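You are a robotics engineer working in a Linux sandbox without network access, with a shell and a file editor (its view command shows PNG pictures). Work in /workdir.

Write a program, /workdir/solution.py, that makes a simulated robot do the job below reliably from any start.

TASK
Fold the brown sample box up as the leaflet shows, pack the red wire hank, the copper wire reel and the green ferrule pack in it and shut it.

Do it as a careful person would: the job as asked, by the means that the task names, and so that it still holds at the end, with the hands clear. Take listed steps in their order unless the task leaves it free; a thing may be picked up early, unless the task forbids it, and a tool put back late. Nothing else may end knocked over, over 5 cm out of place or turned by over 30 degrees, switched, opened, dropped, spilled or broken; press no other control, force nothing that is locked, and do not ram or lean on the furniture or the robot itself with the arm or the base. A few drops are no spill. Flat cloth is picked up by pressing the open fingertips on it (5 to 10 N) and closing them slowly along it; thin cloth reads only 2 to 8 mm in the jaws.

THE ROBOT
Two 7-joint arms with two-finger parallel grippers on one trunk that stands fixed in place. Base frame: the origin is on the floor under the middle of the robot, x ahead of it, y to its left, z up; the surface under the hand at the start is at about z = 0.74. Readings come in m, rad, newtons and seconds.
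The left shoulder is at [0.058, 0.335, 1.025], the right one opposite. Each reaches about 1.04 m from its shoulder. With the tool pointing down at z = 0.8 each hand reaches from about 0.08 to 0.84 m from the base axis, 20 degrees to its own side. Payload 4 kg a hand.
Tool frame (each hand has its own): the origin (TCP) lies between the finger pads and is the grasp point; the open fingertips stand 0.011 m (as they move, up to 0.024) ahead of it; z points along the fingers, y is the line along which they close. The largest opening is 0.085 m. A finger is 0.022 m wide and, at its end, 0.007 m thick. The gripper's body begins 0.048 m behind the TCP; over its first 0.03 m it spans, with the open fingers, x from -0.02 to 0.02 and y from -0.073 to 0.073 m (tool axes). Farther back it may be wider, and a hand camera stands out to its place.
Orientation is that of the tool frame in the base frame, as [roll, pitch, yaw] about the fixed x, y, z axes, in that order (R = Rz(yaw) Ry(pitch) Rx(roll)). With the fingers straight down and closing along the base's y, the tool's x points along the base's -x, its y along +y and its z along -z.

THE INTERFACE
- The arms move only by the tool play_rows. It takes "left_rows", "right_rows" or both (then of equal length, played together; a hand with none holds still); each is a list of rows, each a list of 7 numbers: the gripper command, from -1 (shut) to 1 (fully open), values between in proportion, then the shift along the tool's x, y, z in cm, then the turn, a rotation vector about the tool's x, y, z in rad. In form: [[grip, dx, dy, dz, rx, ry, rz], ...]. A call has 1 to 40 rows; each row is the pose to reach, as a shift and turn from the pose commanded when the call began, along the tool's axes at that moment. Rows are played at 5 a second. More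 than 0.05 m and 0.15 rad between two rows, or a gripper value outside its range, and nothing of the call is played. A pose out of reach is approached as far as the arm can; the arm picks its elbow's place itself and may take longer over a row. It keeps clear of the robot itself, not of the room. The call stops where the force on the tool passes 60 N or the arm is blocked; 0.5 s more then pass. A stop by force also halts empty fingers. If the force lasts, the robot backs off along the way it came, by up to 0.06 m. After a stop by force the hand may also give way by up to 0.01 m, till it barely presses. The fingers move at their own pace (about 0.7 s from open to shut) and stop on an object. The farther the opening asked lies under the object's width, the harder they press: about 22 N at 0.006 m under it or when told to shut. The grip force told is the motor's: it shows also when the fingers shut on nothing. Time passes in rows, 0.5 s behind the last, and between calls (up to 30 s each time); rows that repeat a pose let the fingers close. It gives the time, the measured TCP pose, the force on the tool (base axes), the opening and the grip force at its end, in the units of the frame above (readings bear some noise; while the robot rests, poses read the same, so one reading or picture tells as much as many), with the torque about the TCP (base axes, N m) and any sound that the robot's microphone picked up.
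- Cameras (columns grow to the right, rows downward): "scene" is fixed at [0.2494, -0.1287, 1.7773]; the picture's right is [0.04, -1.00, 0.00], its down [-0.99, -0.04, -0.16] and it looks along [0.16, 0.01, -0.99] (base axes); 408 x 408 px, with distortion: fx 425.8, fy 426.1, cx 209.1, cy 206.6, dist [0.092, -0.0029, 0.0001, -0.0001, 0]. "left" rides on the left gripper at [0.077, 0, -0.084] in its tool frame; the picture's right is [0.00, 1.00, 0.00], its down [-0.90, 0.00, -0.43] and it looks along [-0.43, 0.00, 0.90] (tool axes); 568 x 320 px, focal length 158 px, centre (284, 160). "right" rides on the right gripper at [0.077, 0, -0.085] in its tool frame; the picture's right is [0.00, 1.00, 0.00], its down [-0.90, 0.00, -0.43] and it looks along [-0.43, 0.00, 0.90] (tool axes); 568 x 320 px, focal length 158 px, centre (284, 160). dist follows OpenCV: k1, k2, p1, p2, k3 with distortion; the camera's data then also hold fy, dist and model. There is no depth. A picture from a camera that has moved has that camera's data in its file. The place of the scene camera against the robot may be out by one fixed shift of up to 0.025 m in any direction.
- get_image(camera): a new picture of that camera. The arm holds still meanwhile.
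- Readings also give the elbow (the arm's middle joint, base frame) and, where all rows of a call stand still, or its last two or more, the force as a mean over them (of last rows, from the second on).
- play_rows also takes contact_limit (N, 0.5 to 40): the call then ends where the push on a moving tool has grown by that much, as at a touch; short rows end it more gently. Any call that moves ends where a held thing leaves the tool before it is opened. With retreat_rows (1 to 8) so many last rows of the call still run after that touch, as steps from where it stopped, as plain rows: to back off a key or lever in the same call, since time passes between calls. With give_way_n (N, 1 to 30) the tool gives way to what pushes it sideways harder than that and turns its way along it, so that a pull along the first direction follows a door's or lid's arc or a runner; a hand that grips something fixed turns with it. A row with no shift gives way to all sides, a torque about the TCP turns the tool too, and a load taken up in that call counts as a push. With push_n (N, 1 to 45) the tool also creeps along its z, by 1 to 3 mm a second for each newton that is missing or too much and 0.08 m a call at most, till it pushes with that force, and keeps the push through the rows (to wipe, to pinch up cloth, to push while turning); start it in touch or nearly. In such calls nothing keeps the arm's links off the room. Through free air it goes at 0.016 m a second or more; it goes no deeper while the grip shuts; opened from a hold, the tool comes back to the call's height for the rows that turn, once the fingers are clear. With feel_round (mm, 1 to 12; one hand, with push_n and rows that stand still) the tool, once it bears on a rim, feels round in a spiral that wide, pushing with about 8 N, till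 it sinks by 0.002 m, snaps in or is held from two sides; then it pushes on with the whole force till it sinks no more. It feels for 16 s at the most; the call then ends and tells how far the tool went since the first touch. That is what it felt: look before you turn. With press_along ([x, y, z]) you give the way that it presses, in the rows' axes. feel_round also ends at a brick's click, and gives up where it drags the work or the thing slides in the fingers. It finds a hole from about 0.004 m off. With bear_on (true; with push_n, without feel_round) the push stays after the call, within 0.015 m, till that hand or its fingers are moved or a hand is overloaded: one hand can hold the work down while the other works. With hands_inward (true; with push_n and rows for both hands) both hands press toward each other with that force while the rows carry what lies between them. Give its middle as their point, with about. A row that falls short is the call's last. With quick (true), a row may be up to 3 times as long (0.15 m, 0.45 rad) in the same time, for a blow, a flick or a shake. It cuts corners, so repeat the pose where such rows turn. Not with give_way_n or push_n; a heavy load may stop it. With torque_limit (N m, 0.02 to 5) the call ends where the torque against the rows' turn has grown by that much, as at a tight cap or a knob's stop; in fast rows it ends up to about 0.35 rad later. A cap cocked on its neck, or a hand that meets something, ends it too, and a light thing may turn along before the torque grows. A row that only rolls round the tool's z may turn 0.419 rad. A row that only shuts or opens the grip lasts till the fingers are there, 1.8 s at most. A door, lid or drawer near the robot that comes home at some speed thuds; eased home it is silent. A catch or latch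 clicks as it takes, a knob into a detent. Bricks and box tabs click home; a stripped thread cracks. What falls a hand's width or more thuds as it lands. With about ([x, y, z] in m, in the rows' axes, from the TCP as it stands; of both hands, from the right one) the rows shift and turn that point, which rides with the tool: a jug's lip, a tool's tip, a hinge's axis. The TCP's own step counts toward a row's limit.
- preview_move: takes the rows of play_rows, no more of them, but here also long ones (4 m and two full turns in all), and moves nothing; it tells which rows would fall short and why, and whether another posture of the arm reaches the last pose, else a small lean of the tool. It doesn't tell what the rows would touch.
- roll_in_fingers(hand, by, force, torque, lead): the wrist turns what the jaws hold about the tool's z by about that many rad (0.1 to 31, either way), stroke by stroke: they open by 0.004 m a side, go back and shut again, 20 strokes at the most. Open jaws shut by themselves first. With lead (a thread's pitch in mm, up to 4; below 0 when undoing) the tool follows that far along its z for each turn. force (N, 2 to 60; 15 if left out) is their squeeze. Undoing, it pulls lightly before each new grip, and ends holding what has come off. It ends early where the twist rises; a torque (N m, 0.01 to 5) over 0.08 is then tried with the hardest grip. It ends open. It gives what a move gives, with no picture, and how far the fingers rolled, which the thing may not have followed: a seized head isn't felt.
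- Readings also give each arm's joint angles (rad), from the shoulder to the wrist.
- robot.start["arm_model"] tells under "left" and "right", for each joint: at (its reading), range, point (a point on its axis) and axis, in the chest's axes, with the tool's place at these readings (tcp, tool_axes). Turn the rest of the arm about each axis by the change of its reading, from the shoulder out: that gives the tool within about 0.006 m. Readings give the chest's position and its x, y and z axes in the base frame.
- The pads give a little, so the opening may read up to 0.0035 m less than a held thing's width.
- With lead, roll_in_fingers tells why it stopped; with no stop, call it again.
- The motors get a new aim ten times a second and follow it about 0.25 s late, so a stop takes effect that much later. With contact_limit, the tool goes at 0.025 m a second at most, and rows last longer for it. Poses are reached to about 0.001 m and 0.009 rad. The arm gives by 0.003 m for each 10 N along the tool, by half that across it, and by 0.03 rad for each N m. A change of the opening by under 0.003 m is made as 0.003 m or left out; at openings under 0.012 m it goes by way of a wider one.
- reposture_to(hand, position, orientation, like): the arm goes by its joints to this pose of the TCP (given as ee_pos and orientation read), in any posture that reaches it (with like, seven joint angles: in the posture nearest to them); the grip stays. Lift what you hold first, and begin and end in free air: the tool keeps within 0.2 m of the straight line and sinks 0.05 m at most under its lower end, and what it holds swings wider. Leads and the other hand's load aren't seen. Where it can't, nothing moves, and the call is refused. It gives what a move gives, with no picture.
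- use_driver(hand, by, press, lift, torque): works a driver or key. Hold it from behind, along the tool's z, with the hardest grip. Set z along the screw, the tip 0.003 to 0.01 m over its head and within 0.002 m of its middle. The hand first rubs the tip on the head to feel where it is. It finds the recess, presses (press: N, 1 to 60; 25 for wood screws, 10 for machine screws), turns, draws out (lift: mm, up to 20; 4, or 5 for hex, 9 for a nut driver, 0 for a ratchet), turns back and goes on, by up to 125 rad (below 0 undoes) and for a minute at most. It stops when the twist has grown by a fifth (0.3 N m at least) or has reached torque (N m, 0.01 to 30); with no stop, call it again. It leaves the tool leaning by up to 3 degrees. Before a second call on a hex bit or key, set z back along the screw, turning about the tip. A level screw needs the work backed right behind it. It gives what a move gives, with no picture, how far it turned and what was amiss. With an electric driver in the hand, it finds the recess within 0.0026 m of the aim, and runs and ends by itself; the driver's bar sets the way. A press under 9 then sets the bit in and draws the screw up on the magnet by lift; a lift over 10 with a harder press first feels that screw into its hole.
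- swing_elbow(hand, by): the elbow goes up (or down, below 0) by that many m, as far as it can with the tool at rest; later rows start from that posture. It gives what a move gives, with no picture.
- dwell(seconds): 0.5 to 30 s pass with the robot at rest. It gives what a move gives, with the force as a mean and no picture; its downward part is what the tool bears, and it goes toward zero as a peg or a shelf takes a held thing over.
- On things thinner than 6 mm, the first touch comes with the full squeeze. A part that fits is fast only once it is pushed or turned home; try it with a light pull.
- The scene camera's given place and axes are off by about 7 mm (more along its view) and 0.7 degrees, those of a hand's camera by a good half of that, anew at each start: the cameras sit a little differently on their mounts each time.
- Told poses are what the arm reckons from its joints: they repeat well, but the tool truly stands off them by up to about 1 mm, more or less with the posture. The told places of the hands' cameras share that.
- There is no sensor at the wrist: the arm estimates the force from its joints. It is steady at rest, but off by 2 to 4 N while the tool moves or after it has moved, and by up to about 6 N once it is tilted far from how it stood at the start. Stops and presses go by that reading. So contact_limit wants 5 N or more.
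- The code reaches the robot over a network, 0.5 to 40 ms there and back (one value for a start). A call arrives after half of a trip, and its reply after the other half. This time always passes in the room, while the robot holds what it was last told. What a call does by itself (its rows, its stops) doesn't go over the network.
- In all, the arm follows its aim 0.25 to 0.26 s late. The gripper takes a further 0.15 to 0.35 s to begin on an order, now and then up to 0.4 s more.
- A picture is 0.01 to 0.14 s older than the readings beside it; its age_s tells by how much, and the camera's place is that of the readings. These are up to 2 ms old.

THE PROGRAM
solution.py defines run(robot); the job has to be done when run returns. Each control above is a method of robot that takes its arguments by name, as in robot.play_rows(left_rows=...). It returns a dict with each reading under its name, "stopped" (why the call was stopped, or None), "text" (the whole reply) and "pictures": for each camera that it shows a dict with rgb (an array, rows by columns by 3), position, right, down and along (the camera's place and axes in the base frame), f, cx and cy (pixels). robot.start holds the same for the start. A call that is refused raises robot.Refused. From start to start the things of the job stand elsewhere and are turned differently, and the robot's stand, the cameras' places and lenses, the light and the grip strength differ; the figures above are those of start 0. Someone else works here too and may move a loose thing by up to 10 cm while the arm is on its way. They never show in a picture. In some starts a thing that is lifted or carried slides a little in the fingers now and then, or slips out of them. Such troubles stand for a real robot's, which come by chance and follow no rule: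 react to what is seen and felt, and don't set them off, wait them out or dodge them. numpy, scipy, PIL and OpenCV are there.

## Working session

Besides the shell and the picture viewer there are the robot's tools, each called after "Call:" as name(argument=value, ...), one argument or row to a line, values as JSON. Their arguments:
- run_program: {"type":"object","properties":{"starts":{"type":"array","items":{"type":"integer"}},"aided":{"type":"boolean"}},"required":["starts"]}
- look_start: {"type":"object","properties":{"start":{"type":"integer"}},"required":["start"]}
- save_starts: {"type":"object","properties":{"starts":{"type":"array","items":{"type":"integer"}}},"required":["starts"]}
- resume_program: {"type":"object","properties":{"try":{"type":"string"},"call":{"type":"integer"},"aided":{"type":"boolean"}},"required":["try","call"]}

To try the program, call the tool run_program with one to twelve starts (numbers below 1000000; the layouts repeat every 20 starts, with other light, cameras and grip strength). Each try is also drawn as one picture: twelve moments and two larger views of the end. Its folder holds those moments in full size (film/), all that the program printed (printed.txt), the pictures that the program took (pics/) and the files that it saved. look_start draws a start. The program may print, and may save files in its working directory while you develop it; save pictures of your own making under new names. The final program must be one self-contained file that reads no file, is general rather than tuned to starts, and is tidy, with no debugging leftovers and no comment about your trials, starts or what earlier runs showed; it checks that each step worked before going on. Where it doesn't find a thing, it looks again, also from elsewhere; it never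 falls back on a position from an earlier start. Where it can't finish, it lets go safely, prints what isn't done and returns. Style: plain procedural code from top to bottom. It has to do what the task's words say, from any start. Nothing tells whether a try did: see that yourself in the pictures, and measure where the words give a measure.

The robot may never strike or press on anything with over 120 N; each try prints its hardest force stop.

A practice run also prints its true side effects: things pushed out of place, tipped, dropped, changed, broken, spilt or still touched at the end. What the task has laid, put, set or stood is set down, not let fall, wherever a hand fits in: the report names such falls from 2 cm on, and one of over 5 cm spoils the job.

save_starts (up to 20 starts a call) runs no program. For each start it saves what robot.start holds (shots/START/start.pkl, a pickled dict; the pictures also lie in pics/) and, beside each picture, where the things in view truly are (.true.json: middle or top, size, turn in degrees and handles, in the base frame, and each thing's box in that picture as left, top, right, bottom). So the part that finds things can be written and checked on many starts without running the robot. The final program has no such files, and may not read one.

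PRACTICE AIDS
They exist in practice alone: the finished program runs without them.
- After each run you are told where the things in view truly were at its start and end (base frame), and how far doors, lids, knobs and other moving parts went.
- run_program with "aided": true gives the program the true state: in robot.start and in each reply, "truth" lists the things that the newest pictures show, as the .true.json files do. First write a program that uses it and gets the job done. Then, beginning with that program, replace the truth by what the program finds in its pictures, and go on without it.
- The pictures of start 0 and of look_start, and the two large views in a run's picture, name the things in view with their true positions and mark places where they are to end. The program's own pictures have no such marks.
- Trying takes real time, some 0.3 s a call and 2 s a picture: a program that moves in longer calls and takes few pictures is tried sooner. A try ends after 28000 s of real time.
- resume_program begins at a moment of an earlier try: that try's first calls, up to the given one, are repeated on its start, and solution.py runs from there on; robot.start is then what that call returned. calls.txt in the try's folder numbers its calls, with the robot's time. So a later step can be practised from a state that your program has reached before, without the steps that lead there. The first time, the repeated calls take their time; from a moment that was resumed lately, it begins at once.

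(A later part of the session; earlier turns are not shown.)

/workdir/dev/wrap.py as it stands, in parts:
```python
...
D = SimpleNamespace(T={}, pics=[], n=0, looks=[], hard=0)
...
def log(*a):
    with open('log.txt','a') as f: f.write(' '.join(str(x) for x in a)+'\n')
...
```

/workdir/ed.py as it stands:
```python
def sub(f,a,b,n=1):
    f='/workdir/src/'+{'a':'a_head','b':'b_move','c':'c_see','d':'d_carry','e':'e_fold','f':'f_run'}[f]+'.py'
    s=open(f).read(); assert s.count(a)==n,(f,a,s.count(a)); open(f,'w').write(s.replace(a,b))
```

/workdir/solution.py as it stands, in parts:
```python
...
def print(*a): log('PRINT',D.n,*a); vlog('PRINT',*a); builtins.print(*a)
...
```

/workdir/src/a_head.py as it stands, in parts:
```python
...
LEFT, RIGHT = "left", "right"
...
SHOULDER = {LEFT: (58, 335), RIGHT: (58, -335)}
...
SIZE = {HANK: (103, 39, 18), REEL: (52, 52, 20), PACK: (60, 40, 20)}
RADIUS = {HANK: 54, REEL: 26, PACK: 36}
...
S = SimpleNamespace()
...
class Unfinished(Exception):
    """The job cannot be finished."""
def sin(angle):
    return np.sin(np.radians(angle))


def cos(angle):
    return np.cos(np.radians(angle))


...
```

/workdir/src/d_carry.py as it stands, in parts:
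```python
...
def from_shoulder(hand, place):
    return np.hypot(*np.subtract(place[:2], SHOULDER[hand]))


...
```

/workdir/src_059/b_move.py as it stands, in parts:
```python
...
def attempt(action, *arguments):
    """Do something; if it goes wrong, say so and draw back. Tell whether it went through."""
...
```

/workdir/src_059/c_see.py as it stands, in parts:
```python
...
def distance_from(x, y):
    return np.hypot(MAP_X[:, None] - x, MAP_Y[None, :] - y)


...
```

```bash
cd /workdir && cat > dev/far.py <<'E'
def tru(name):
    t=D.T[name]; return f"{name[:3]} {(np.array(t['centre'])*1000).round()} L{from_shoulder(LEFT,np.array(t['centre'])*1000):.0f} yaw {t['yaw']:.0f} tilt {t['tilt']}"
def fold_sides():
    global REACH
    rng=np.random.default_rng(int(abs(S.box['x'])*1000))
    for name in SIZE:
        home=S.things[name][:2]
        for _ in range(200):
            a=rng.uniform(-20,3); d=np.array([cos(a),sin(a)]); p0=SHOULDER[LEFT]+d*685; p1=SHOULDER[LEFT]+d*rng.uniform(750,805)
            if distance_from(*p1)[~S.room].min()>RADIUS[name]+5 and all(np.hypot(*(p0-S.things[k][:2]))>120 for k in SIZE if k!=name): break
        else:
            log('TEXT no place',name); continue
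        for k in range(4):
            attempt(carry,name,*p0,rng.uniform(-90,90))
            if not S.unsettled and np.hypot(*(p0-S.things[name][:2]))<15: break
        REACH=600.; attempt(drag,name,LEFT,p1); REACH=705.
        attempt(look_at_box); log('TEXT out',tru(name),p1)
        for k in range(5):
            attempt(carry,name,*home); attempt(look_at_box); log('TEXT now',tru(name))
            if not S.unsettled and np.hypot(*np.subtract(home,S.things[name][:2]))<15: break
    raise Unfinished('dev')
E
./mk x=far
```

```text
(no output)
```

Call:
run_program(
  starts=[63,69,77,78],
  aided=true,
)

```text
start 63: the program ran to its end; ended at 347 s after 158 calls; force stops 0; side effects: none; picture: runs/060_start63/film.png
truly, at the start (base frame, m): brown sample box middle [0.509, -0.19, 0.741], turned 179.0 degrees; red wire hank middle [0.525, 0.155, 0.749], turned -123.0 degrees; brown sample box inside top [0.509, -0.192, 0.743], turned 179.0 degrees; copper wire reel middle [0.319, -0.114, 0.75], turned -10.0 degrees; green ferrule pack middle [0.376, 0.202, 0.75], turned -142.0 degrees; brown sample box inner wall middle [0.51, -0.018, 0.741], turned to -0.0 degrees (shut 90.0, open 0.0); brown sample box wall top middle [0.51, -0.047, 0.741], turned to -0.0 degrees (shut 90.0, open 0.0); brown sample box right back ear middle [0.4, -0.302, 0.741], turned to 0.0 degrees (shut 90.0, open 0.0); brown sample box back wall middle [0.508, -0.303, 0.741], turned to -0.0 degrees (shut 90.0, open 0.0); brown sample box front wall middle [0.51, -0.077, 0.741], turned to -0.0 degrees (shut 90.0, open 0.0); brown sample box right lid wing middle [0.409, -0.414, 0.741], turned to 0.0 degrees (shut 90.0, open 0.0); brown sample box lid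 middle [0.507, -0.411, 0.741], turned to 0.0 degrees (shut 90.0, open 0.0); brown sample box right side middle [0.4, -0.189, 0.741], turned to -0.0 degrees (shut 90.0, open 0.0); brown sample box left front ear middle [0.618, -0.079, 0.741], turned to -0.0 degrees (shut 90.0, open 0.0); brown sample box left back ear middle [0.616, -0.304, 0.741], turned to 0.0 degrees (shut 90.0, open 0.0); brown sample box right front ear middle [0.402, -0.077, 0.741], turned to -0.0 degrees (shut 90.0, open 0.0)
truly, at the end (base frame, m): brown sample box middle [0.509, -0.19, 0.741], turned 179.0 degrees; red wire hank middle [0.525, 0.155, 0.749], turned -175.0 degrees; brown sample box inside top [0.509, -0.192, 0.743], turned 179.0 degrees; copper wire reel middle [0.321, -0.116, 0.75], turned -47.0 degrees; green ferrule pack middle [0.374, 0.198, 0.75], turned 118.0 degrees; brown sample box front wall middle [0.51, -0.077, 0.741], turned to -0.0 degrees (shut 90.0, open 0.0); brown sample box lid middle [0.507, -0.411, 0.741], turned to 0.0 degrees (shut 90.0, open 0.0); brown sample box wall top middle [0.51, -0.047, 0.741], turned to -0.0 degrees (shut 90.0, open 0.0); brown sample box inner wall middle [0.51, -0.018, 0.741], turned to -0.0 degrees (shut 90.0, open 0.0); brown sample box back wall middle [0.508, -0.303, 0.741], turned to -0.0 degrees (shut 90.0, open 0.0); brown sample box left lid wing middle [0.604, -0.416, 0.741], turned to 0.0 degrees (shut 90.0, open 0.0); brown sample box right lid wing middle [0.409, -0.414, 0.741], turned to 0.0 degrees (shut 90.0, open 0.0); brown sample box left front ear middle [0.618, -0.079, 0.741], turned to -0.0 degrees (shut 90.0, open 0.0); brown sample box right front ear middle [0.402, -0.077, 0.741], turned to -0.0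 degrees (shut 90.0, open 0.0); brown sample box lid flap middle [0.506, -0.515, 0.741], turned to 0.0 degrees (shut 90.0, open 0.0); brown sample box left back ear middle [0.616, -0.304, 0.741], turned to 0.0 degrees (shut 90.0, open 0.0)
truly, parts that move: brown sample box inner wall turns from 90 (shut) to 0 (open) degrees: -0 at the start, -0 to -0 on the way, -0 at the end; brown sample box wall top turns from 90 (shut) to 0 (open) degrees: -0 at the start, -0 to -0 on the way, -0 at the end; brown sample box right back ear turns from 90 (shut) to 0 (open) degrees: 0 at the start, 0 to 0 on the way, 0 at the end; brown sample box back wall turns from 90 (shut) to 0 (open) degrees: -0 at the start, -0 to -0 on the way, -0 at the end; brown sample box front wall turns from 90 (shut) to 0 (open) degrees: -0 at the start, -0 to -0 on the way, -0 at the end; brown sample box right lid wing turns from 90 (shut) to 0 (open) degrees: 0 at the start, 0 to 0 on the way, 0 at the end; brown sample box lid turns from 90 (shut) to 0 (open) degrees: 0 at the start, 0 to 0 on the way, 0 at the end; brown sample box right side turns from 90 (shut) to 0 (open) degrees: -0 at the start, -0 to -0 on the way, -0 at the end
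Not done: dev, and the steps after it.

start 69: the program ran to its end; ended at 357 s after 166 calls; force stops 0; side effects: none; picture: runs/060_start69/film.png
truly, at the start (base frame, m): brown sample box middle [0.425, -0.169, 0.741], turned -158.0 degrees; red wire hank middle [0.664, 0.033, 0.749], turned -90.0 degrees; brown sample box inside top [0.425, -0.171, 0.743], turned -158.0 degrees; copper wire reel middle [0.51, 0.098, 0.75], turned 94.0 degrees; green ferrule pack middle [0.389, 0.187, 0.75], turned 75.0 degrees; brown sample box left front ear middle [0.483, -0.024, 0.741], turned to -0.0 degrees (shut 90.0, open 0.0); brown sample box inner wall middle [0.36, -0.009, 0.741], turned to -0.0 degrees (shut 90.0, open 0.0); brown sample box wall top middle [0.371, -0.036, 0.741], turned to -0.0 degrees (shut 90.0, open 0.0); brown sample box right side middle [0.324, -0.21, 0.741], turned to -0.0 degrees (shut 90.0, open 0.0); brown sample box back wall middle [0.467, -0.274, 0.741], turned to -0.0 degrees (shut 90.0, open 0.0); brown sample box left side middle [0.525, -0.128, 0.741], turned to -0.0 degrees (shut 90.0, open 0.0); brown sample box front wall middle [0.382, -0.064, 0.741], turned to -0.0 degrees (shut 90.0, open 0.0); brown sample box right back ear middle [0.367, -0.314, 0.741], turned to 0.0 degrees (shut 90.0, open 0.0); brown sample box left back ear middle [0.567, -0.233, 0.741], turned to 0.0 degrees (shut 90.0, open 0.0); brown sample box right front ear middle [0.282, -0.105, 0.741], turned to -0.0 degrees (shut 90.0, open 0.0); brown sample box lid middle [0.508, -0.374, 0.741], turned to 0.0 degrees (shut 90.0, open 0.0)
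truly, at the end (base frame, m): brown sample box middle [0.425, -0.169, 0.741], turned -158.0 degrees; red wire hank middle [0.664, 0.032, 0.749], turned -2.0 degrees; brown sample box inside top [0.425, -0.171, 0.743], turned -158.0 degrees; copper wire reel middle [0.511, 0.097, 0.75], turned 76.0 degrees; green ferrule pack middle [0.39, 0.186, 0.75], turned -153.0 degrees; brown sample box front wall middle [0.382, -0.064, 0.741], turned to -0.0 degrees (shut 90.0, open 0.0); brown sample box lid middle [0.508, -0.374, 0.741], turned to 0.0 degrees (shut 90.0, open 0.0); brown sample box wall top middle [0.371, -0.036, 0.741], turned to -0.0 degrees (shut 90.0, open 0.0); brown sample box inner wall middle [0.36, -0.009, 0.741], turned to -0.0 degrees (shut 90.0, open 0.0); brown sample box back wall middle [0.467, -0.274, 0.741], turned to -0.0 degrees (shut 90.0, open 0.0); brown sample box left lid wing middle [0.6, -0.341, 0.741], turned to 0.0 degrees (shut 90.0, open 0.0); brown sample box right lid wing middle [0.419, -0.414, 0.741], turned to 0.0 degrees (shut 90.0, open 0.0); brown sample box right front ear middle [0.282, -0.105, 0.741], turned to -0.0 degrees (shut 90.0, open 0.0); brown sample box left front ear middle [0.483, -0.024, 0.741], turned to -0.0 degrees (shut 90.0, open 0.0); brown sample box lid flap middle [0.547, -0.47, 0.741], turned to 0.0 degrees (shut 90.0, open 0.0); brown sample box left back ear middle [0.567, -0.233, 0.741], turned to 0.0 degrees (shut 90.0, open 0.0)
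truly, parts that move: brown sample box left front ear turns from 90 (shut) to 0 (open) degrees: -0 at the start, -0 to -0 on the way, -0 at the end; brown sample box inner wall turns from 90 (shut) to 0 (open) degrees: -0 at the start, -0 to -0 on the way, -0 at the end; brown sample box wall top turns from 90 (shut) to 0 (open) degrees: -0 at the start, -0 to -0 on the way, -0 at the end; brown sample box right side turns from 90 (shut) to 0 (open) degrees: -0 at the start, -0 to -0 on the way, -0 at the end; brown sample box back wall turns from 90 (shut) to 0 (open) degrees: -0 at the start, -0 to -0 on the way, -0 at the end; brown sample box left side turns from 90 (shut) to 0 (open) degrees: -0 at the start, -0 to -0 on the way, -0 at the end; brown sample box front wall turns from 90 (shut) to 0 (open) degrees: -0 at the start, -0 to -0 on the way, -0 at the end; brown sample box right back ear turns from 90 (shut) to 0 (open) degrees: 0 at the start, 0 to 0 on the way, 0 at the end
Not done: dev, and the steps after it.

start 77: the program ran to its end; ended at 347 s after 157 calls; force stops 0; side effects: none; picture: runs/060_start77/film.png
truly, at the start (base frame, m): brown sample box middle [0.463, -0.113, 0.741], turned -165.0 degrees; red wire hank middle [0.452, 0.247, 0.749], turned 119.0 degrees; brown sample box inside top [0.464, -0.115, 0.743], turned -165.0 degrees; copper wire reel middle [0.623, 0.251, 0.75], turned 8.0 degrees; green ferrule pack middle [0.53, 0.116, 0.75], turned 109.0 degrees; brown sample box back wall middle [0.493, -0.222, 0.741], turned to -0.0 degrees (shut 90.0, open 0.0); brown sample box left back ear middle [0.597, -0.193, 0.741], turned to 0.0 degrees (shut 90.0, open 0.0); brown sample box left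 side middle [0.568, -0.085, 0.741], turned to -0.0 degrees (shut 90.0, open 0.0); brown sample box right back ear middle [0.389, -0.25, 0.741], turned to 0.0 degrees (shut 90.0, open 0.0); brown sample box right side middle [0.359, -0.142, 0.741], turned to -0.0 degrees (shut 90.0, open 0.0); brown sample box lid middle [0.522, -0.327, 0.741], turned to 0.0 degrees (shut 90.0, open 0.0); brown sample box left lid wing middle [0.617, -0.304, 0.741], turned to 0.0 degrees (shut 90.0, open 0.0); brown sample box front wall middle [0.434, -0.004, 0.741], turned to -0.0 degrees (shut 90.0, open 0.0); brown sample box left front ear middle [0.538, 0.024, 0.741], turned to -0.0 degrees (shut 90.0, open 0.0); leaflet middle [0.795, -0.251, 0.873], turned -108.0 degrees; brown sample box wall top middle [0.426, 0.025, 0.741], turned to -0.0 degrees (shut 90.0, open 0.0)
truly, at the end (base frame, m): brown sample box middle [0.463, -0.113, 0.741], turned -165.0 degrees; red wire hank middle [0.453, 0.247, 0.749], turned 127.0 degrees; brown sample box inside top [0.464, -0.115, 0.743], turned -165.0 degrees; copper wire reel middle [0.622, 0.249, 0.75], turned 47.0 degrees; green ferrule pack middle [0.529, 0.116, 0.75], turned 153.0 degrees; brown sample box front wall middle [0.434, -0.004, 0.741], turned to -0.0 degrees (shut 90.0, open 0.0); brown sample box lid middle [0.522, -0.327, 0.741], turned to 0.0 degrees (shut 90.0, open 0.0); brown sample box wall top middle [0.426, 0.025, 0.741], turned to -0.0 degrees (shut 90.0, open 0.0); brown sample box inner wall middle [0.418, 0.053, 0.741], turned to -0.0 degrees (shut 90.0, open 0.0); brown sample box back wall middle [0.493, -0.222, 0.741], turned to -0.0 degrees (shut 90.0, open 0.0); brown sample box right lid wing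 middle [0.429, -0.356, 0.741], turned to 0.0 degrees (shut 90.0, open 0.0); brown sample box left lid wing middle [0.617, -0.304, 0.741], turned to 0.0 degrees (shut 90.0, open 0.0); brown sample box left front ear middle [0.538, 0.024, 0.741], turned to -0.0 degrees (shut 90.0, open 0.0); brown sample box right front ear middle [0.33, -0.033, 0.741], turned to -0.0 degrees (shut 90.0, open 0.0); brown sample box lid flap middle [0.549, -0.426, 0.741], turned to 0.0 degrees (shut 90.0, open 0.0); brown sample box right back ear middle [0.389, -0.25, 0.741], turned to 0.0 degrees (shut 90.0, open 0.0)
truly, parts that move: brown sample box back wall turns from 90 (shut) to 0 (open) degrees: -0 at the start, -0 to -0 on the way, -0 at the end; brown sample box left back ear turns from 90 (shut) to 0 (open) degrees: 0 at the start, 0 to 0 on the way, 0 at the end; brown sample box left side turns from 90 (shut) to 0 (open) degrees: -0 at the start, -0 to -0 on the way, -0 at the end; brown sample box right back ear turns from 90 (shut) to 0 (open) degrees: 0 at the start, 0 to 0 on the way, 0 at the end; brown sample box right side turns from 90 (shut) to 0 (open) degrees: -0 at the start, -0 to -0 on the way, -0 at the end; brown sample box lid turns from 90 (shut) to 0 (open) degrees: 0 at the start, 0 to 0 on the way, 0 at the end; brown sample box left lid wing turns from 90 (shut) to 0 (open) degrees: 0 at the start, 0 to 0 on the way, 0 at the end; brown sample box front wall turns from 90 (shut) to 0 (open) degrees: -0 at the start, -0 to -0 on the way, -0 at the end
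Not done: dev, and the steps after it.

start 78: the program ran to its end; ended at 371 s after 172 calls; force stops 0; side effects: none; picture: runs/060_start78/film.png
truly, at the start (base frame, m): brown sample box middle [0.48, -0.25, 0.741], turned -155.0 degrees; red wire hank middle [0.476, 0.14, 0.749], turned 152.0 degrees; brown sample box inside top [0.48, -0.252, 0.743], turned -155.0 degrees; copper wire reel middle [0.639, 0.137, 0.75], turned -161.0 degrees; green ferrule pack middle [0.403, 0.019, 0.75], turned 44.0 degrees; brown sample box right side middle [0.382, -0.296, 0.741], turned to -0.0 degrees (shut 90.0, open 0.0); brown sample box back wall middle [0.527, -0.353, 0.741], turned to -0.0 degrees (shut 90.0, open 0.0); brown sample box right back ear middle [0.429, -0.398, 0.741], turned to 0.0 degrees (shut 90.0, open 0.0); brown sample box front wall middle [0.432, -0.147, 0.741], turned to -0.0 degrees (shut 90.0, open 0.0); brown sample box left side middle [0.578, -0.205, 0.741], turned to -0.0 degrees (shut 90.0, open 0.0); brown sample box right front ear middle [0.334, -0.193, 0.741], turned to -0.0 degrees (shut 90.0, open 0.0); brown sample box left back ear middle [0.625, -0.307, 0.741], turned to 0.0 degrees (shut 90.0, open 0.0); brown sample box wall top middle [0.42, -0.12, 0.741], turned to -0.0 degrees (shut 90.0, open 0.0); brown sample box lid middle [0.573, -0.451, 0.741], turned to 0.0 degrees (shut 90.0, open 0.0); brown sample box left front ear middle [0.531, -0.103, 0.741], turned to -0.0 degrees (shut 90.0, open 0.0); brown sample box inner wall middle [0.407, -0.093, 0.741], turned to -0.0 degrees (shut 90.0, open 0.0)
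truly, at the end (base frame, m): brown sample box middle [0.48, -0.25, 0.741], turned -155.0 degrees; red wire hank middle [0.476, 0.14, 0.749], turned 152.0 degrees; brown sample box inside top [0.48, -0.252, 0.743], turned -155.0 degrees; copper wire reel middle [0.64, 0.137, 0.75], turned 92.0 degrees; green ferrule pack middle [0.412, 0.008, 0.75], turned 26.0 degrees; brown sample box front wall middle [0.432, -0.147, 0.741], turned to -0.0 degrees (shut 90.0, open 0.0); brown sample box lid middle [0.573, -0.451, 0.741], turned to 0.0 degrees (shut 90.0, open 0.0); brown sample box wall top middle [0.42, -0.12, 0.741], turned to -0.0 degrees (shut 90.0, open 0.0); brown sample box inner wall middle [0.407, -0.093, 0.741], turned to -0.0 degrees (shut 90.0, open 0.0); brown sample box back wall middle [0.527, -0.353, 0.741], turned to -0.0 degrees (shut 90.0, open 0.0); brown sample box left lid wing middle [0.663, -0.413, 0.741], turned to 0.0 degrees (shut 90.0, open 0.0); brown sample box right lid wing middle [0.485, -0.495, 0.741], turned to 0.0 degrees (shut 90.0, open 0.0); brown sample box left front ear middle [0.531, -0.103, 0.741], turned to -0.0 degrees (shut 90.0, open 0.0); brown sample box right front ear middle [0.334, -0.193, 0.741], turned to -0.0 degrees (shut 90.0, open 0.0); brown sample box lid flap middle [0.616, -0.545, 0.741], turned to 0.0 degrees (shut 90.0, open 0.0); brown sample box left back ear middle [0.625, -0.307, 0.741], turned to 0.0 degrees (shut 90.0, open 0.0)
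truly, parts that move: brown sample box right side turns from 90 (shut) to 0 (open) degrees: -0 at the start, -0 to -0 on the way, -0 at the end; brown sample box back wall turns from 90 (shut) to 0 (open) degrees: -0 at the start, -0 to -0 on the way, -0 at the end; brown sample box right back ear turns from 90 (shut) to 0 (open) degrees: 0 at the start, 0 to 0 on the way, 0 at the end; brown sample box front wall turns from 90 (shut) to 0 (open) degrees: -0 at the start, -0 to -0 on the way, -0 at the end; brown sample box left side turns from 90 (shut) to 0 (open) degrees: -0 at the start, -0 to -0 on the way, -0 at the end; brown sample box right front ear turns from 90 (shut) to 0 (open) degrees: -0 at the start, -0 to -0 on the way, -0 at the end; brown sample box left back ear turns from 90 (shut) to 0 (open) degrees: 0 at the start, 0 to 0 on the way, 0 at the end; brown sample box wall top turns from 90 (shut) to 0 (open) degrees: -0 at the start, -0 to -0 on the way, -0 at the end
Trying again: stopped in row 5 (left hand): the held thing left the tool; the commanded pose is now the measured one
Not done: dev, and the steps after it.
```

```bash
cd /workdir && for s in 63 69 77 78; do ./lg 060_$s 170 | grep -v "^look\|close"; done
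```

```text
/workdir/runs/060_start63
===== get_bearings call 0 t 0.0
survey(11s) n=15 q=[0.48, 1.0] box [ 508.2 -193.3 179.6] err [-0.5 -1.4 0.1] 
 carried red (709, 122) (array([1., 1., 9.]), -175.0)
TEXT dragged red [-198.3 -317.1] to [-264.9 -295.6] (array([-264.6, -295.3, 9. ]), -175.0)
TEXT out red [775. 100. 749.] L755 yaw -175 tilt 0 [775.3 100.3]
TEXT dragged red [-262.3 -293.8] to [-194.6 -311.5] (array([-191.7, -313.7, 9. ]), -175.0)
TEXT now red [703. 119. 749.] L680 yaw -175 tilt 0
 carried red (524, 154) (array([1.1, 0.6, 9. ]), -175.0)
TEXT now red [525. 155. 749.] L500 yaw -175 tilt 0
 carried cop (738, 254) (array([ 1.9, -1.6, 10. ]), -52.0)
TEXT dragged cop [-225.5 -449.2] to [-305.7 -439.8] (array([-306. , -437.8, 10. ]), -53.0)
TEXT out cop [818. 242. 750.] L766 yaw -53 tilt 0 [817.7 244.1]
TEXT dragged cop [-303.9 -435.9] to [-225.5 -480.3] (array([-224.7, -483.1, 10. ]), -53.0)
TEXT now cop [738. 288. 750.] L682 yaw -53 tilt 0
 carried cop (319, -116) (array([ 2.2, -0.2, 10. ]), -47.0)
TEXT now cop [ 321. -116. 750.] L522 yaw -47 tilt 0
 carried gre (728, 192) (array([ 1.2, -1.6, 10. ]), 116.0)
TEXT dragged gre [-216.2 -387.3] to [-310.1 -367.8] (array([-307.7, -366.1, 10. ]), 118.0)
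TEXT out gre [819. 170. 750.] L779 yaw 118 tilt 0 [821.4 171.6]
 TEXT 130 pictures_from:411 left hand out of reach, approached as far as the arm can: row 1 (row 1: joint 4 at its end (1 is at the should
TEXT dragged gre [-306.3 -366.9] to [-219.3 -416.2] (array([-217.8, -416.1, 10. ]), 118.0)
TEXT now gre [730. 221. 750.] L682 yaw 118 tilt 0
 carried gre (374, 200) (array([-0.1, -2.3, 10. ]), 118.0)
TEXT now gre [374. 198. 750.] L344 yaw 118 tilt 0
PRINT 157 Not done: dev, and the steps after it.
END 158 346.8 {'e++': 0.0, 'back': -0.0, 'w+': 0.0, 'lid': 0.0, 's+': -0.0, 'e-+': 0.0, 'inner': -0.0, 'w-': 0.0, 's-': -0.0, 'top': -0.0, 'flap': 0.0, 'e+-': -0.0, 'fron
 red [ -13. -348.9 9. ]
 cop [188.7 -76.2 10. ]
 gre [ 138.4 -390.6 10. ]
/workdir/runs/060_start69
===== get_bearings call 0 t 0.0
survey(10s) n=15 q=[0.57, 0.99] box [ 425.6 -170.9 202.2] err [ 0.4 -0.3 -0. ] 
 carried red (743, 315) (array([0.3, 0.6, 9. ]), -38.0)
TEXT dragged red [-477.1 -331.7] to [-575. -287.5] (array([-576.3, -292. , 9. ]), -8.0)
TEXT out red [849. 317. 749.] L791 yaw -8 tilt 0 [849.5 312.3]
 TEXT 37 pictures_from:411 left hand out of reach, approached as far as the arm can: row 1 (row 1: joint 4 at its end (1 is at the should
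TEXT dragged red [-577.4 -292.1] to [-489.8 -358.7] (array([-512.1, -346.3, 9. ]), -3.0)
TEXT now red [768. 343. 749.] L710 yaw -3 tilt 0
TEXT dragged red [-511.5 -346.2] to [-487.6 -364.3] (array([-485.1, -365.9, 9. ]), -3.0)
TEXT now red [736. 351. 749.] L678 yaw -3 tilt 0
 carried red (663, 33) (array([ 1., -1., 9.]), -2.0)
TEXT now red [664. 32. 749.] L678 yaw -2 tilt 0
 carried cop (742, 290) (array([ 1.5, -0.8, 10. ]), 75.0)
TEXT dragged cop [-468.1 -307.2] to [-534.9 -274. ] (array([-536.4, -271.4, 10. ]), 75.0)
TEXT out cop [819. 283. 750.] L763 yaw 75 tilt 0 [816.6 284.9]
TEXT dragged cop [-534.8 -272.5] to [-471.1 -320.9] (array([-470.6, -322.1, 10. ]), 76.0)
TEXT now cop [739. 305. 750.] L682 yaw 76 tilt 0
 carried cop (509, 97) (array([ 2. , -0.2, 10. ]), 76.0)
TEXT now cop [511. 97. 750.] L512 yaw 76 tilt 0
 carried gre (741, 285) (array([ 1.8, 0.3, 10. ]), -153.0)
TEXT dragged gre [-465.3 -302.1] to [-534.1 -268.3] (array([-530.2, -269.8, 10. ]), -154.0)
TEXT out gre [814. 279. 750.] L758 yaw -154 tilt 0 [818.2 279.1]
TEXT dragged gre [-528.9 -269.1] to [-465.2 -317.5] (array([-465.3, -317.7, 10. ]), -153.0)
TEXT now gre [736. 299. 750.] L679 yaw -153 tilt 0
 carried gre (389, 186) (array([ 1.4, 0.4, 10. ]), -153.0)
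TEXT now gre [390. 186. 750.] L364 yaw -153 tilt 0
PRINT 165 Not done: dev, and the steps after it.
END 166 357.2 {'s+': -0.0, 'back': -0.0, 's-': -0.0, 'front': -0.0, 'inner': -0.0, 'e++': 0.0, 'e--': -0.0, 'top': -0.0, 'e-+': 0.0, 'e+-': -0.0, 'lid': 0.0, 'w+': 0.0, '
 red [-297.7 -97.6 9. ]
 cop [-180.7 -215.8 10. ]
 gre [-102.5 -344. 10. ]
/workdir/runs/060_start77
===== get_bearings call 0 t 0.0
survey(11s) n=15 q=[0.62, 1.0] box [ 463.6 -115.1 195.2] err [-0.3 -0.1 -0. ] 
 carried red (725, 180) (array([-1.2, 0.3, 9. ]), 127.0)
TEXT dragged red [-329.7 -214.8] to [-399.2 -178.7] (array([-401.4, -179.3, 9. ]), 127.0)
TEXT out red [804. 163. 749.] L766 yaw 127 tilt 0 [802. 161.8]
TEXT dragged red [-401.2 -179.1] to [-337.8 -243. ] (array([-335.2, -245. , 9. ]), 127.0)
TEXT now red [723. 209. 749.] L677 yaw 127 tilt 0
 carried red (453, 248) (array([-0.2, -0.6, 9. ]), 127.0)
TEXT now red [453. 247. 749.] L405 yaw 127 tilt 0
 carried cop (742, 301) (array([ 0.9, -0.7, 10. ]), 47.0)
TEXT dragged cop [-378.2 -328. ] to [-473.9 -297. ] (array([-473.6, -296.5, 10. ]), 47.0)
TEXT out cop [843. 295. 750.] L786 yaw 47 tilt 0 [843.2 295.6]
TEXT dragged cop [-473.7 -296.9] to [-378.6 -352.2] (array([-377. , -352.7, 10. ]), 47.0)
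TEXT now cop [735. 324. 750.] L677 yaw 47 tilt 0
 carried cop (622, 250) (array([-0.2, -1.4, 10. ]), 47.0)
TEXT now cop [622. 249. 750.] L571 yaw 47 tilt 0
 carried gre (743, 342) (array([-1. , -0.6, 10. ]), 154.0)
TEXT dragged gre [-389.8 -367.4] to [-464.1 -348.4] (array([-459.1, -349.3, 10. ]), 154.0)
TEXT out gre [815. 342. 750.] L757 yaw 154 tilt 0 [820. 342.4]
TEXT dragged gre [-459.1 -349.6] to [-390. -389.8] (array([-389.6, -390.8, 10. ]), 154.0)
TEXT now gre [737. 364. 750.] L680 yaw 154 tilt 0
 carried gre (531, 116) (array([-1.7, 0.1, 10. ]), 153.0)
TEXT now gre [529. 116. 750.] L519 yaw 153 tilt 0
PRINT 156 Not done: dev, and the steps after it.
END 157 347.1 {'back': -0.0, 'e-+': 0.0, 's-': -0.0, 'inner': -0.0, 'top': -0.0, 'e++': 0.0, 's+': -0.0, 'lid': 0.0, 'w-': 0.0, 'front': -0.0, 'e--': -0.0, 'w+': 0.0, 'fl
 red [ -84.6 -352.2 9. ]
 cop [-248.2 -309.9 10. ]
 gre [-123.6 -205.9 10. ]
/workdir/runs/060_start78
===== get_bearings call 0 t 0.0
survey(11s) n=15 q=[0.52, 0.99] box [ 481.5 -252.3 204.8] err [ 1. -0.5 -0. ] 
 carried red (741, 287) (array([ 1.7, -1.1, 9. ]), 151.0)
TEXT dragged red [-462.3 -380.5] to [-540.8 -337.7] (array([-544. , -335.2, 9. ]), 151.0)
TEXT out red [835. 280. 749.] L779 yaw 151 tilt 0 [831.1 280.9]
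TEXT dragged red [-544.7 -332.5] to [-468. -396.7] (array([-465.9, -398.5, 9. ]), 152.0)
TEXT now red [736. 306. 749.] L679 yaw 152 tilt 0
 carried red (477, 140) (array([-0.6, -0.3, 9. ]), 152.0)
TEXT now red [476. 140. 749.] L461 yaw 152 tilt 0
 TEXT 68 move_holding:900 stopped in row 5 (left hand): the held thing left the tool; the commanded pose is now the measured one
PRINT 68 Trying again: stopped in row 5 (left hand): the held thing left the tool; the commanded pose is now the measured one
 carried cop (742, 297) (array([ 0.1, 0. , 10. ]), 91.0)
TEXT dragged cop [-467.5 -387.8] to [-552.4 -341.9] (array([-554.4, -340.3, 10. ]), 91.0)
TEXT out cop [841. 291. 750.] L784 yaw 91 tilt 0 [838.5 291.6]
TEXT dragged cop [-553.5 -337.3] to [-462.8 -379.5] (array([-461.4, -383.6, 10. ]), 92.0)
TEXT now cop [738. 291. 750.] L681 yaw 92 tilt 0
 carried cop (639, 138) (array([ 0.8, -0.6, 10. ]), 92.0)
TEXT now cop [640. 137. 750.] L615 yaw 92 tilt 0
 carried gre (740, 276) (array([-2.5, 0.5, 10. ]), 25.0)
TEXT dragged gre [-455.7 -371.1] to [-539. -322.9] (array([-536.7, -323.5, 10. ]), 26.0)
TEXT out gre [832. 268. 750.] L777 yaw 26 tilt 0 [834.3 268.4]
TEXT dragged gre [-538.4 -324. ] to [-461.7 -388.2] (array([-461.2, -387.3, 10. ]), 26.0)
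TEXT now gre [736. 294. 750.] L679 yaw 26 tilt 0
 carried gre (412, 7) (array([ 0.2, 0.6, 10. ]), 26.0)
TEXT now gre [412. 8. 750.] L482 yaw 26 tilt 0
PRINT 171 Not done: dev, and the steps after it.
END 172 370.6 {'s+': -0.0, 'back': -0.0, 'e++': 0.0, 'front': -0.0, 's-': -0.0, 'e+-': -0.0, 'e-+': 0.0, 'top': -0.0, 'lid': 0.0, 'e--': -0.0, 'inner': -0.0, 'w+': 0.0, '
 red [-161.3 -357.4 9. ]
 cop [-308.5 -285.1 10. ]
 gre [ -47.3 -265.1 10. ]
```

```bash
cd /workdir && ./mk final && python3 - <<'E'
import ast,re,collections
src=open('solution.py').read(); t=ast.parse(src)
print(len(src.splitlines()),'lines')
for i,l in enumerate(src.splitlines(),1):
    if len(l)>120: print('long',i,len(l),l[:60])
    if l.rstrip()!=l: print('trail',i)
loads=collections.Counter(n.id for n in ast.walk(t) if isinstance(n,ast.Name) and isinstance(n.ctx,ast.Load))
for n in t.body:
    names=[]
    if isinstance(n,(ast.FunctionDef,ast.ClassDef)): names=[n.name]
    elif isinstance(n,ast.Assign): names=[x.id for tt in n.targets for x in ast.walk(tt) if isinstance(x,ast.Name)]
    elif isinstance(n,(ast.Import,ast.ImportFrom)): names=[a.asname or a.name for a in n.names]
    for k in names:
        if not loads[k]: print('unused top',k)
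for f in ast.walk(t):
    if isinstance(f,ast.FunctionDef):
        st={n.id for n in ast.walk(f) if isinstance(n,ast.Name) and isinstance(n.ctx,ast.Store)}|{a.arg for a in f.args.args}
        ld={n.id for n in ast.walk(f) if isinstance(n,ast.Name) and isinstance(n.ctx,ast.Load)}
        u=st-ld-{'_'}
        if u: print('unused in',f.name,u)
print(set(re.findall(r'\bS\.(\w+)',src)))
print([l for l in src.splitlines() if re.search(r'open\(|truth|pickle|print\(|#',l)])
E
```

```text
1570 lines
long 1205 124     swing = ((102, 4.5, 20), (98, 11, 24), (94, 20, 28), (88
unused top run
{'mount', 'edge_bias', 'things', 'robot', 'room', 'fumbles', 'reply', 'workplace', 'unsettled', 'clicks', 'aim', 'box'}
['# ---------------------------------------------------------------- the shape of the box', '# ---------------------------------------------------------------- moving the hands', '            print(f"While drawing back: {trouble}")', '        print(f"Trying again: {trouble}")', '# ---------------------------------------------------------------- pictures', '# ---------------------------------------------------------------- finding the box', '# ---------------------------------------------------------------- finding the table and the things', 'def footprint(box):', '    taken = (top & ~bare & ~cv2.dilate(footprint(S.box), disc(12 / CELL)) & 1).astype("u1")', '# ---------------------------------------------------------------- carrying the things', '    u, v, _ = to_box((*place_aside(name, footprint(S.box)), 0))', '    from_box_edge = ndimage.map_coordinates(distance_to(footprint(S.box)), to_cells(route).T[::-1], order=1)', '# ---------------------------------------------------------------- a place to work', '    taken = sum(footprint(place) for place in way + before_front)', '#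 ---------------------------------------------------------------- folding', '# ---------------------------------------------------------------- packing and shutting', '# ---------------------------------------------------------------- the job', '            print(f"Trying again: {trouble}")', '        print("The box is folded, packed and shut.")', '        print(f"Not done: {goal}, and the steps after it.")']
```

```bash
cd /workdir && python3 - <<'E'
from ed import sub
sub('e','''    swing = ((102, 4.5, 20), (98, 11, 24), (94, 20, 28), (88, 34, 28), (88, 50, 20), (88, 70, 8), (89, 90, 0), (90, 104, 0))
''','''    swing = ((102, 4.5, 20), (98, 11, 24), (94, 20, 28), (88, 34, 28),
             (88, 50, 20), (88, 70, 8), (89, 90, 0), (90, 104, 0))
''')
E
./mk final; ls; ls *leaf* 2>/dev/null; cp solution.py final_061.py
```

```text
dev
dl
ed.py
fit.py
geo.py
geo2.py
lg
ls_
m0.png
m1.png
mk
p1.py
p2.py
pics
pv
pz
runs
shots
solution.py
src
src_057
src_059
src_old
start0
t1.py
t10.py
t11.py
t12.py
t2.py
t3.py
t4.py
t5.py
t6.py
t7.py
t8.py
t9.py
tab.py
tab2.py
top.py
v.png
v2.png
vb
```

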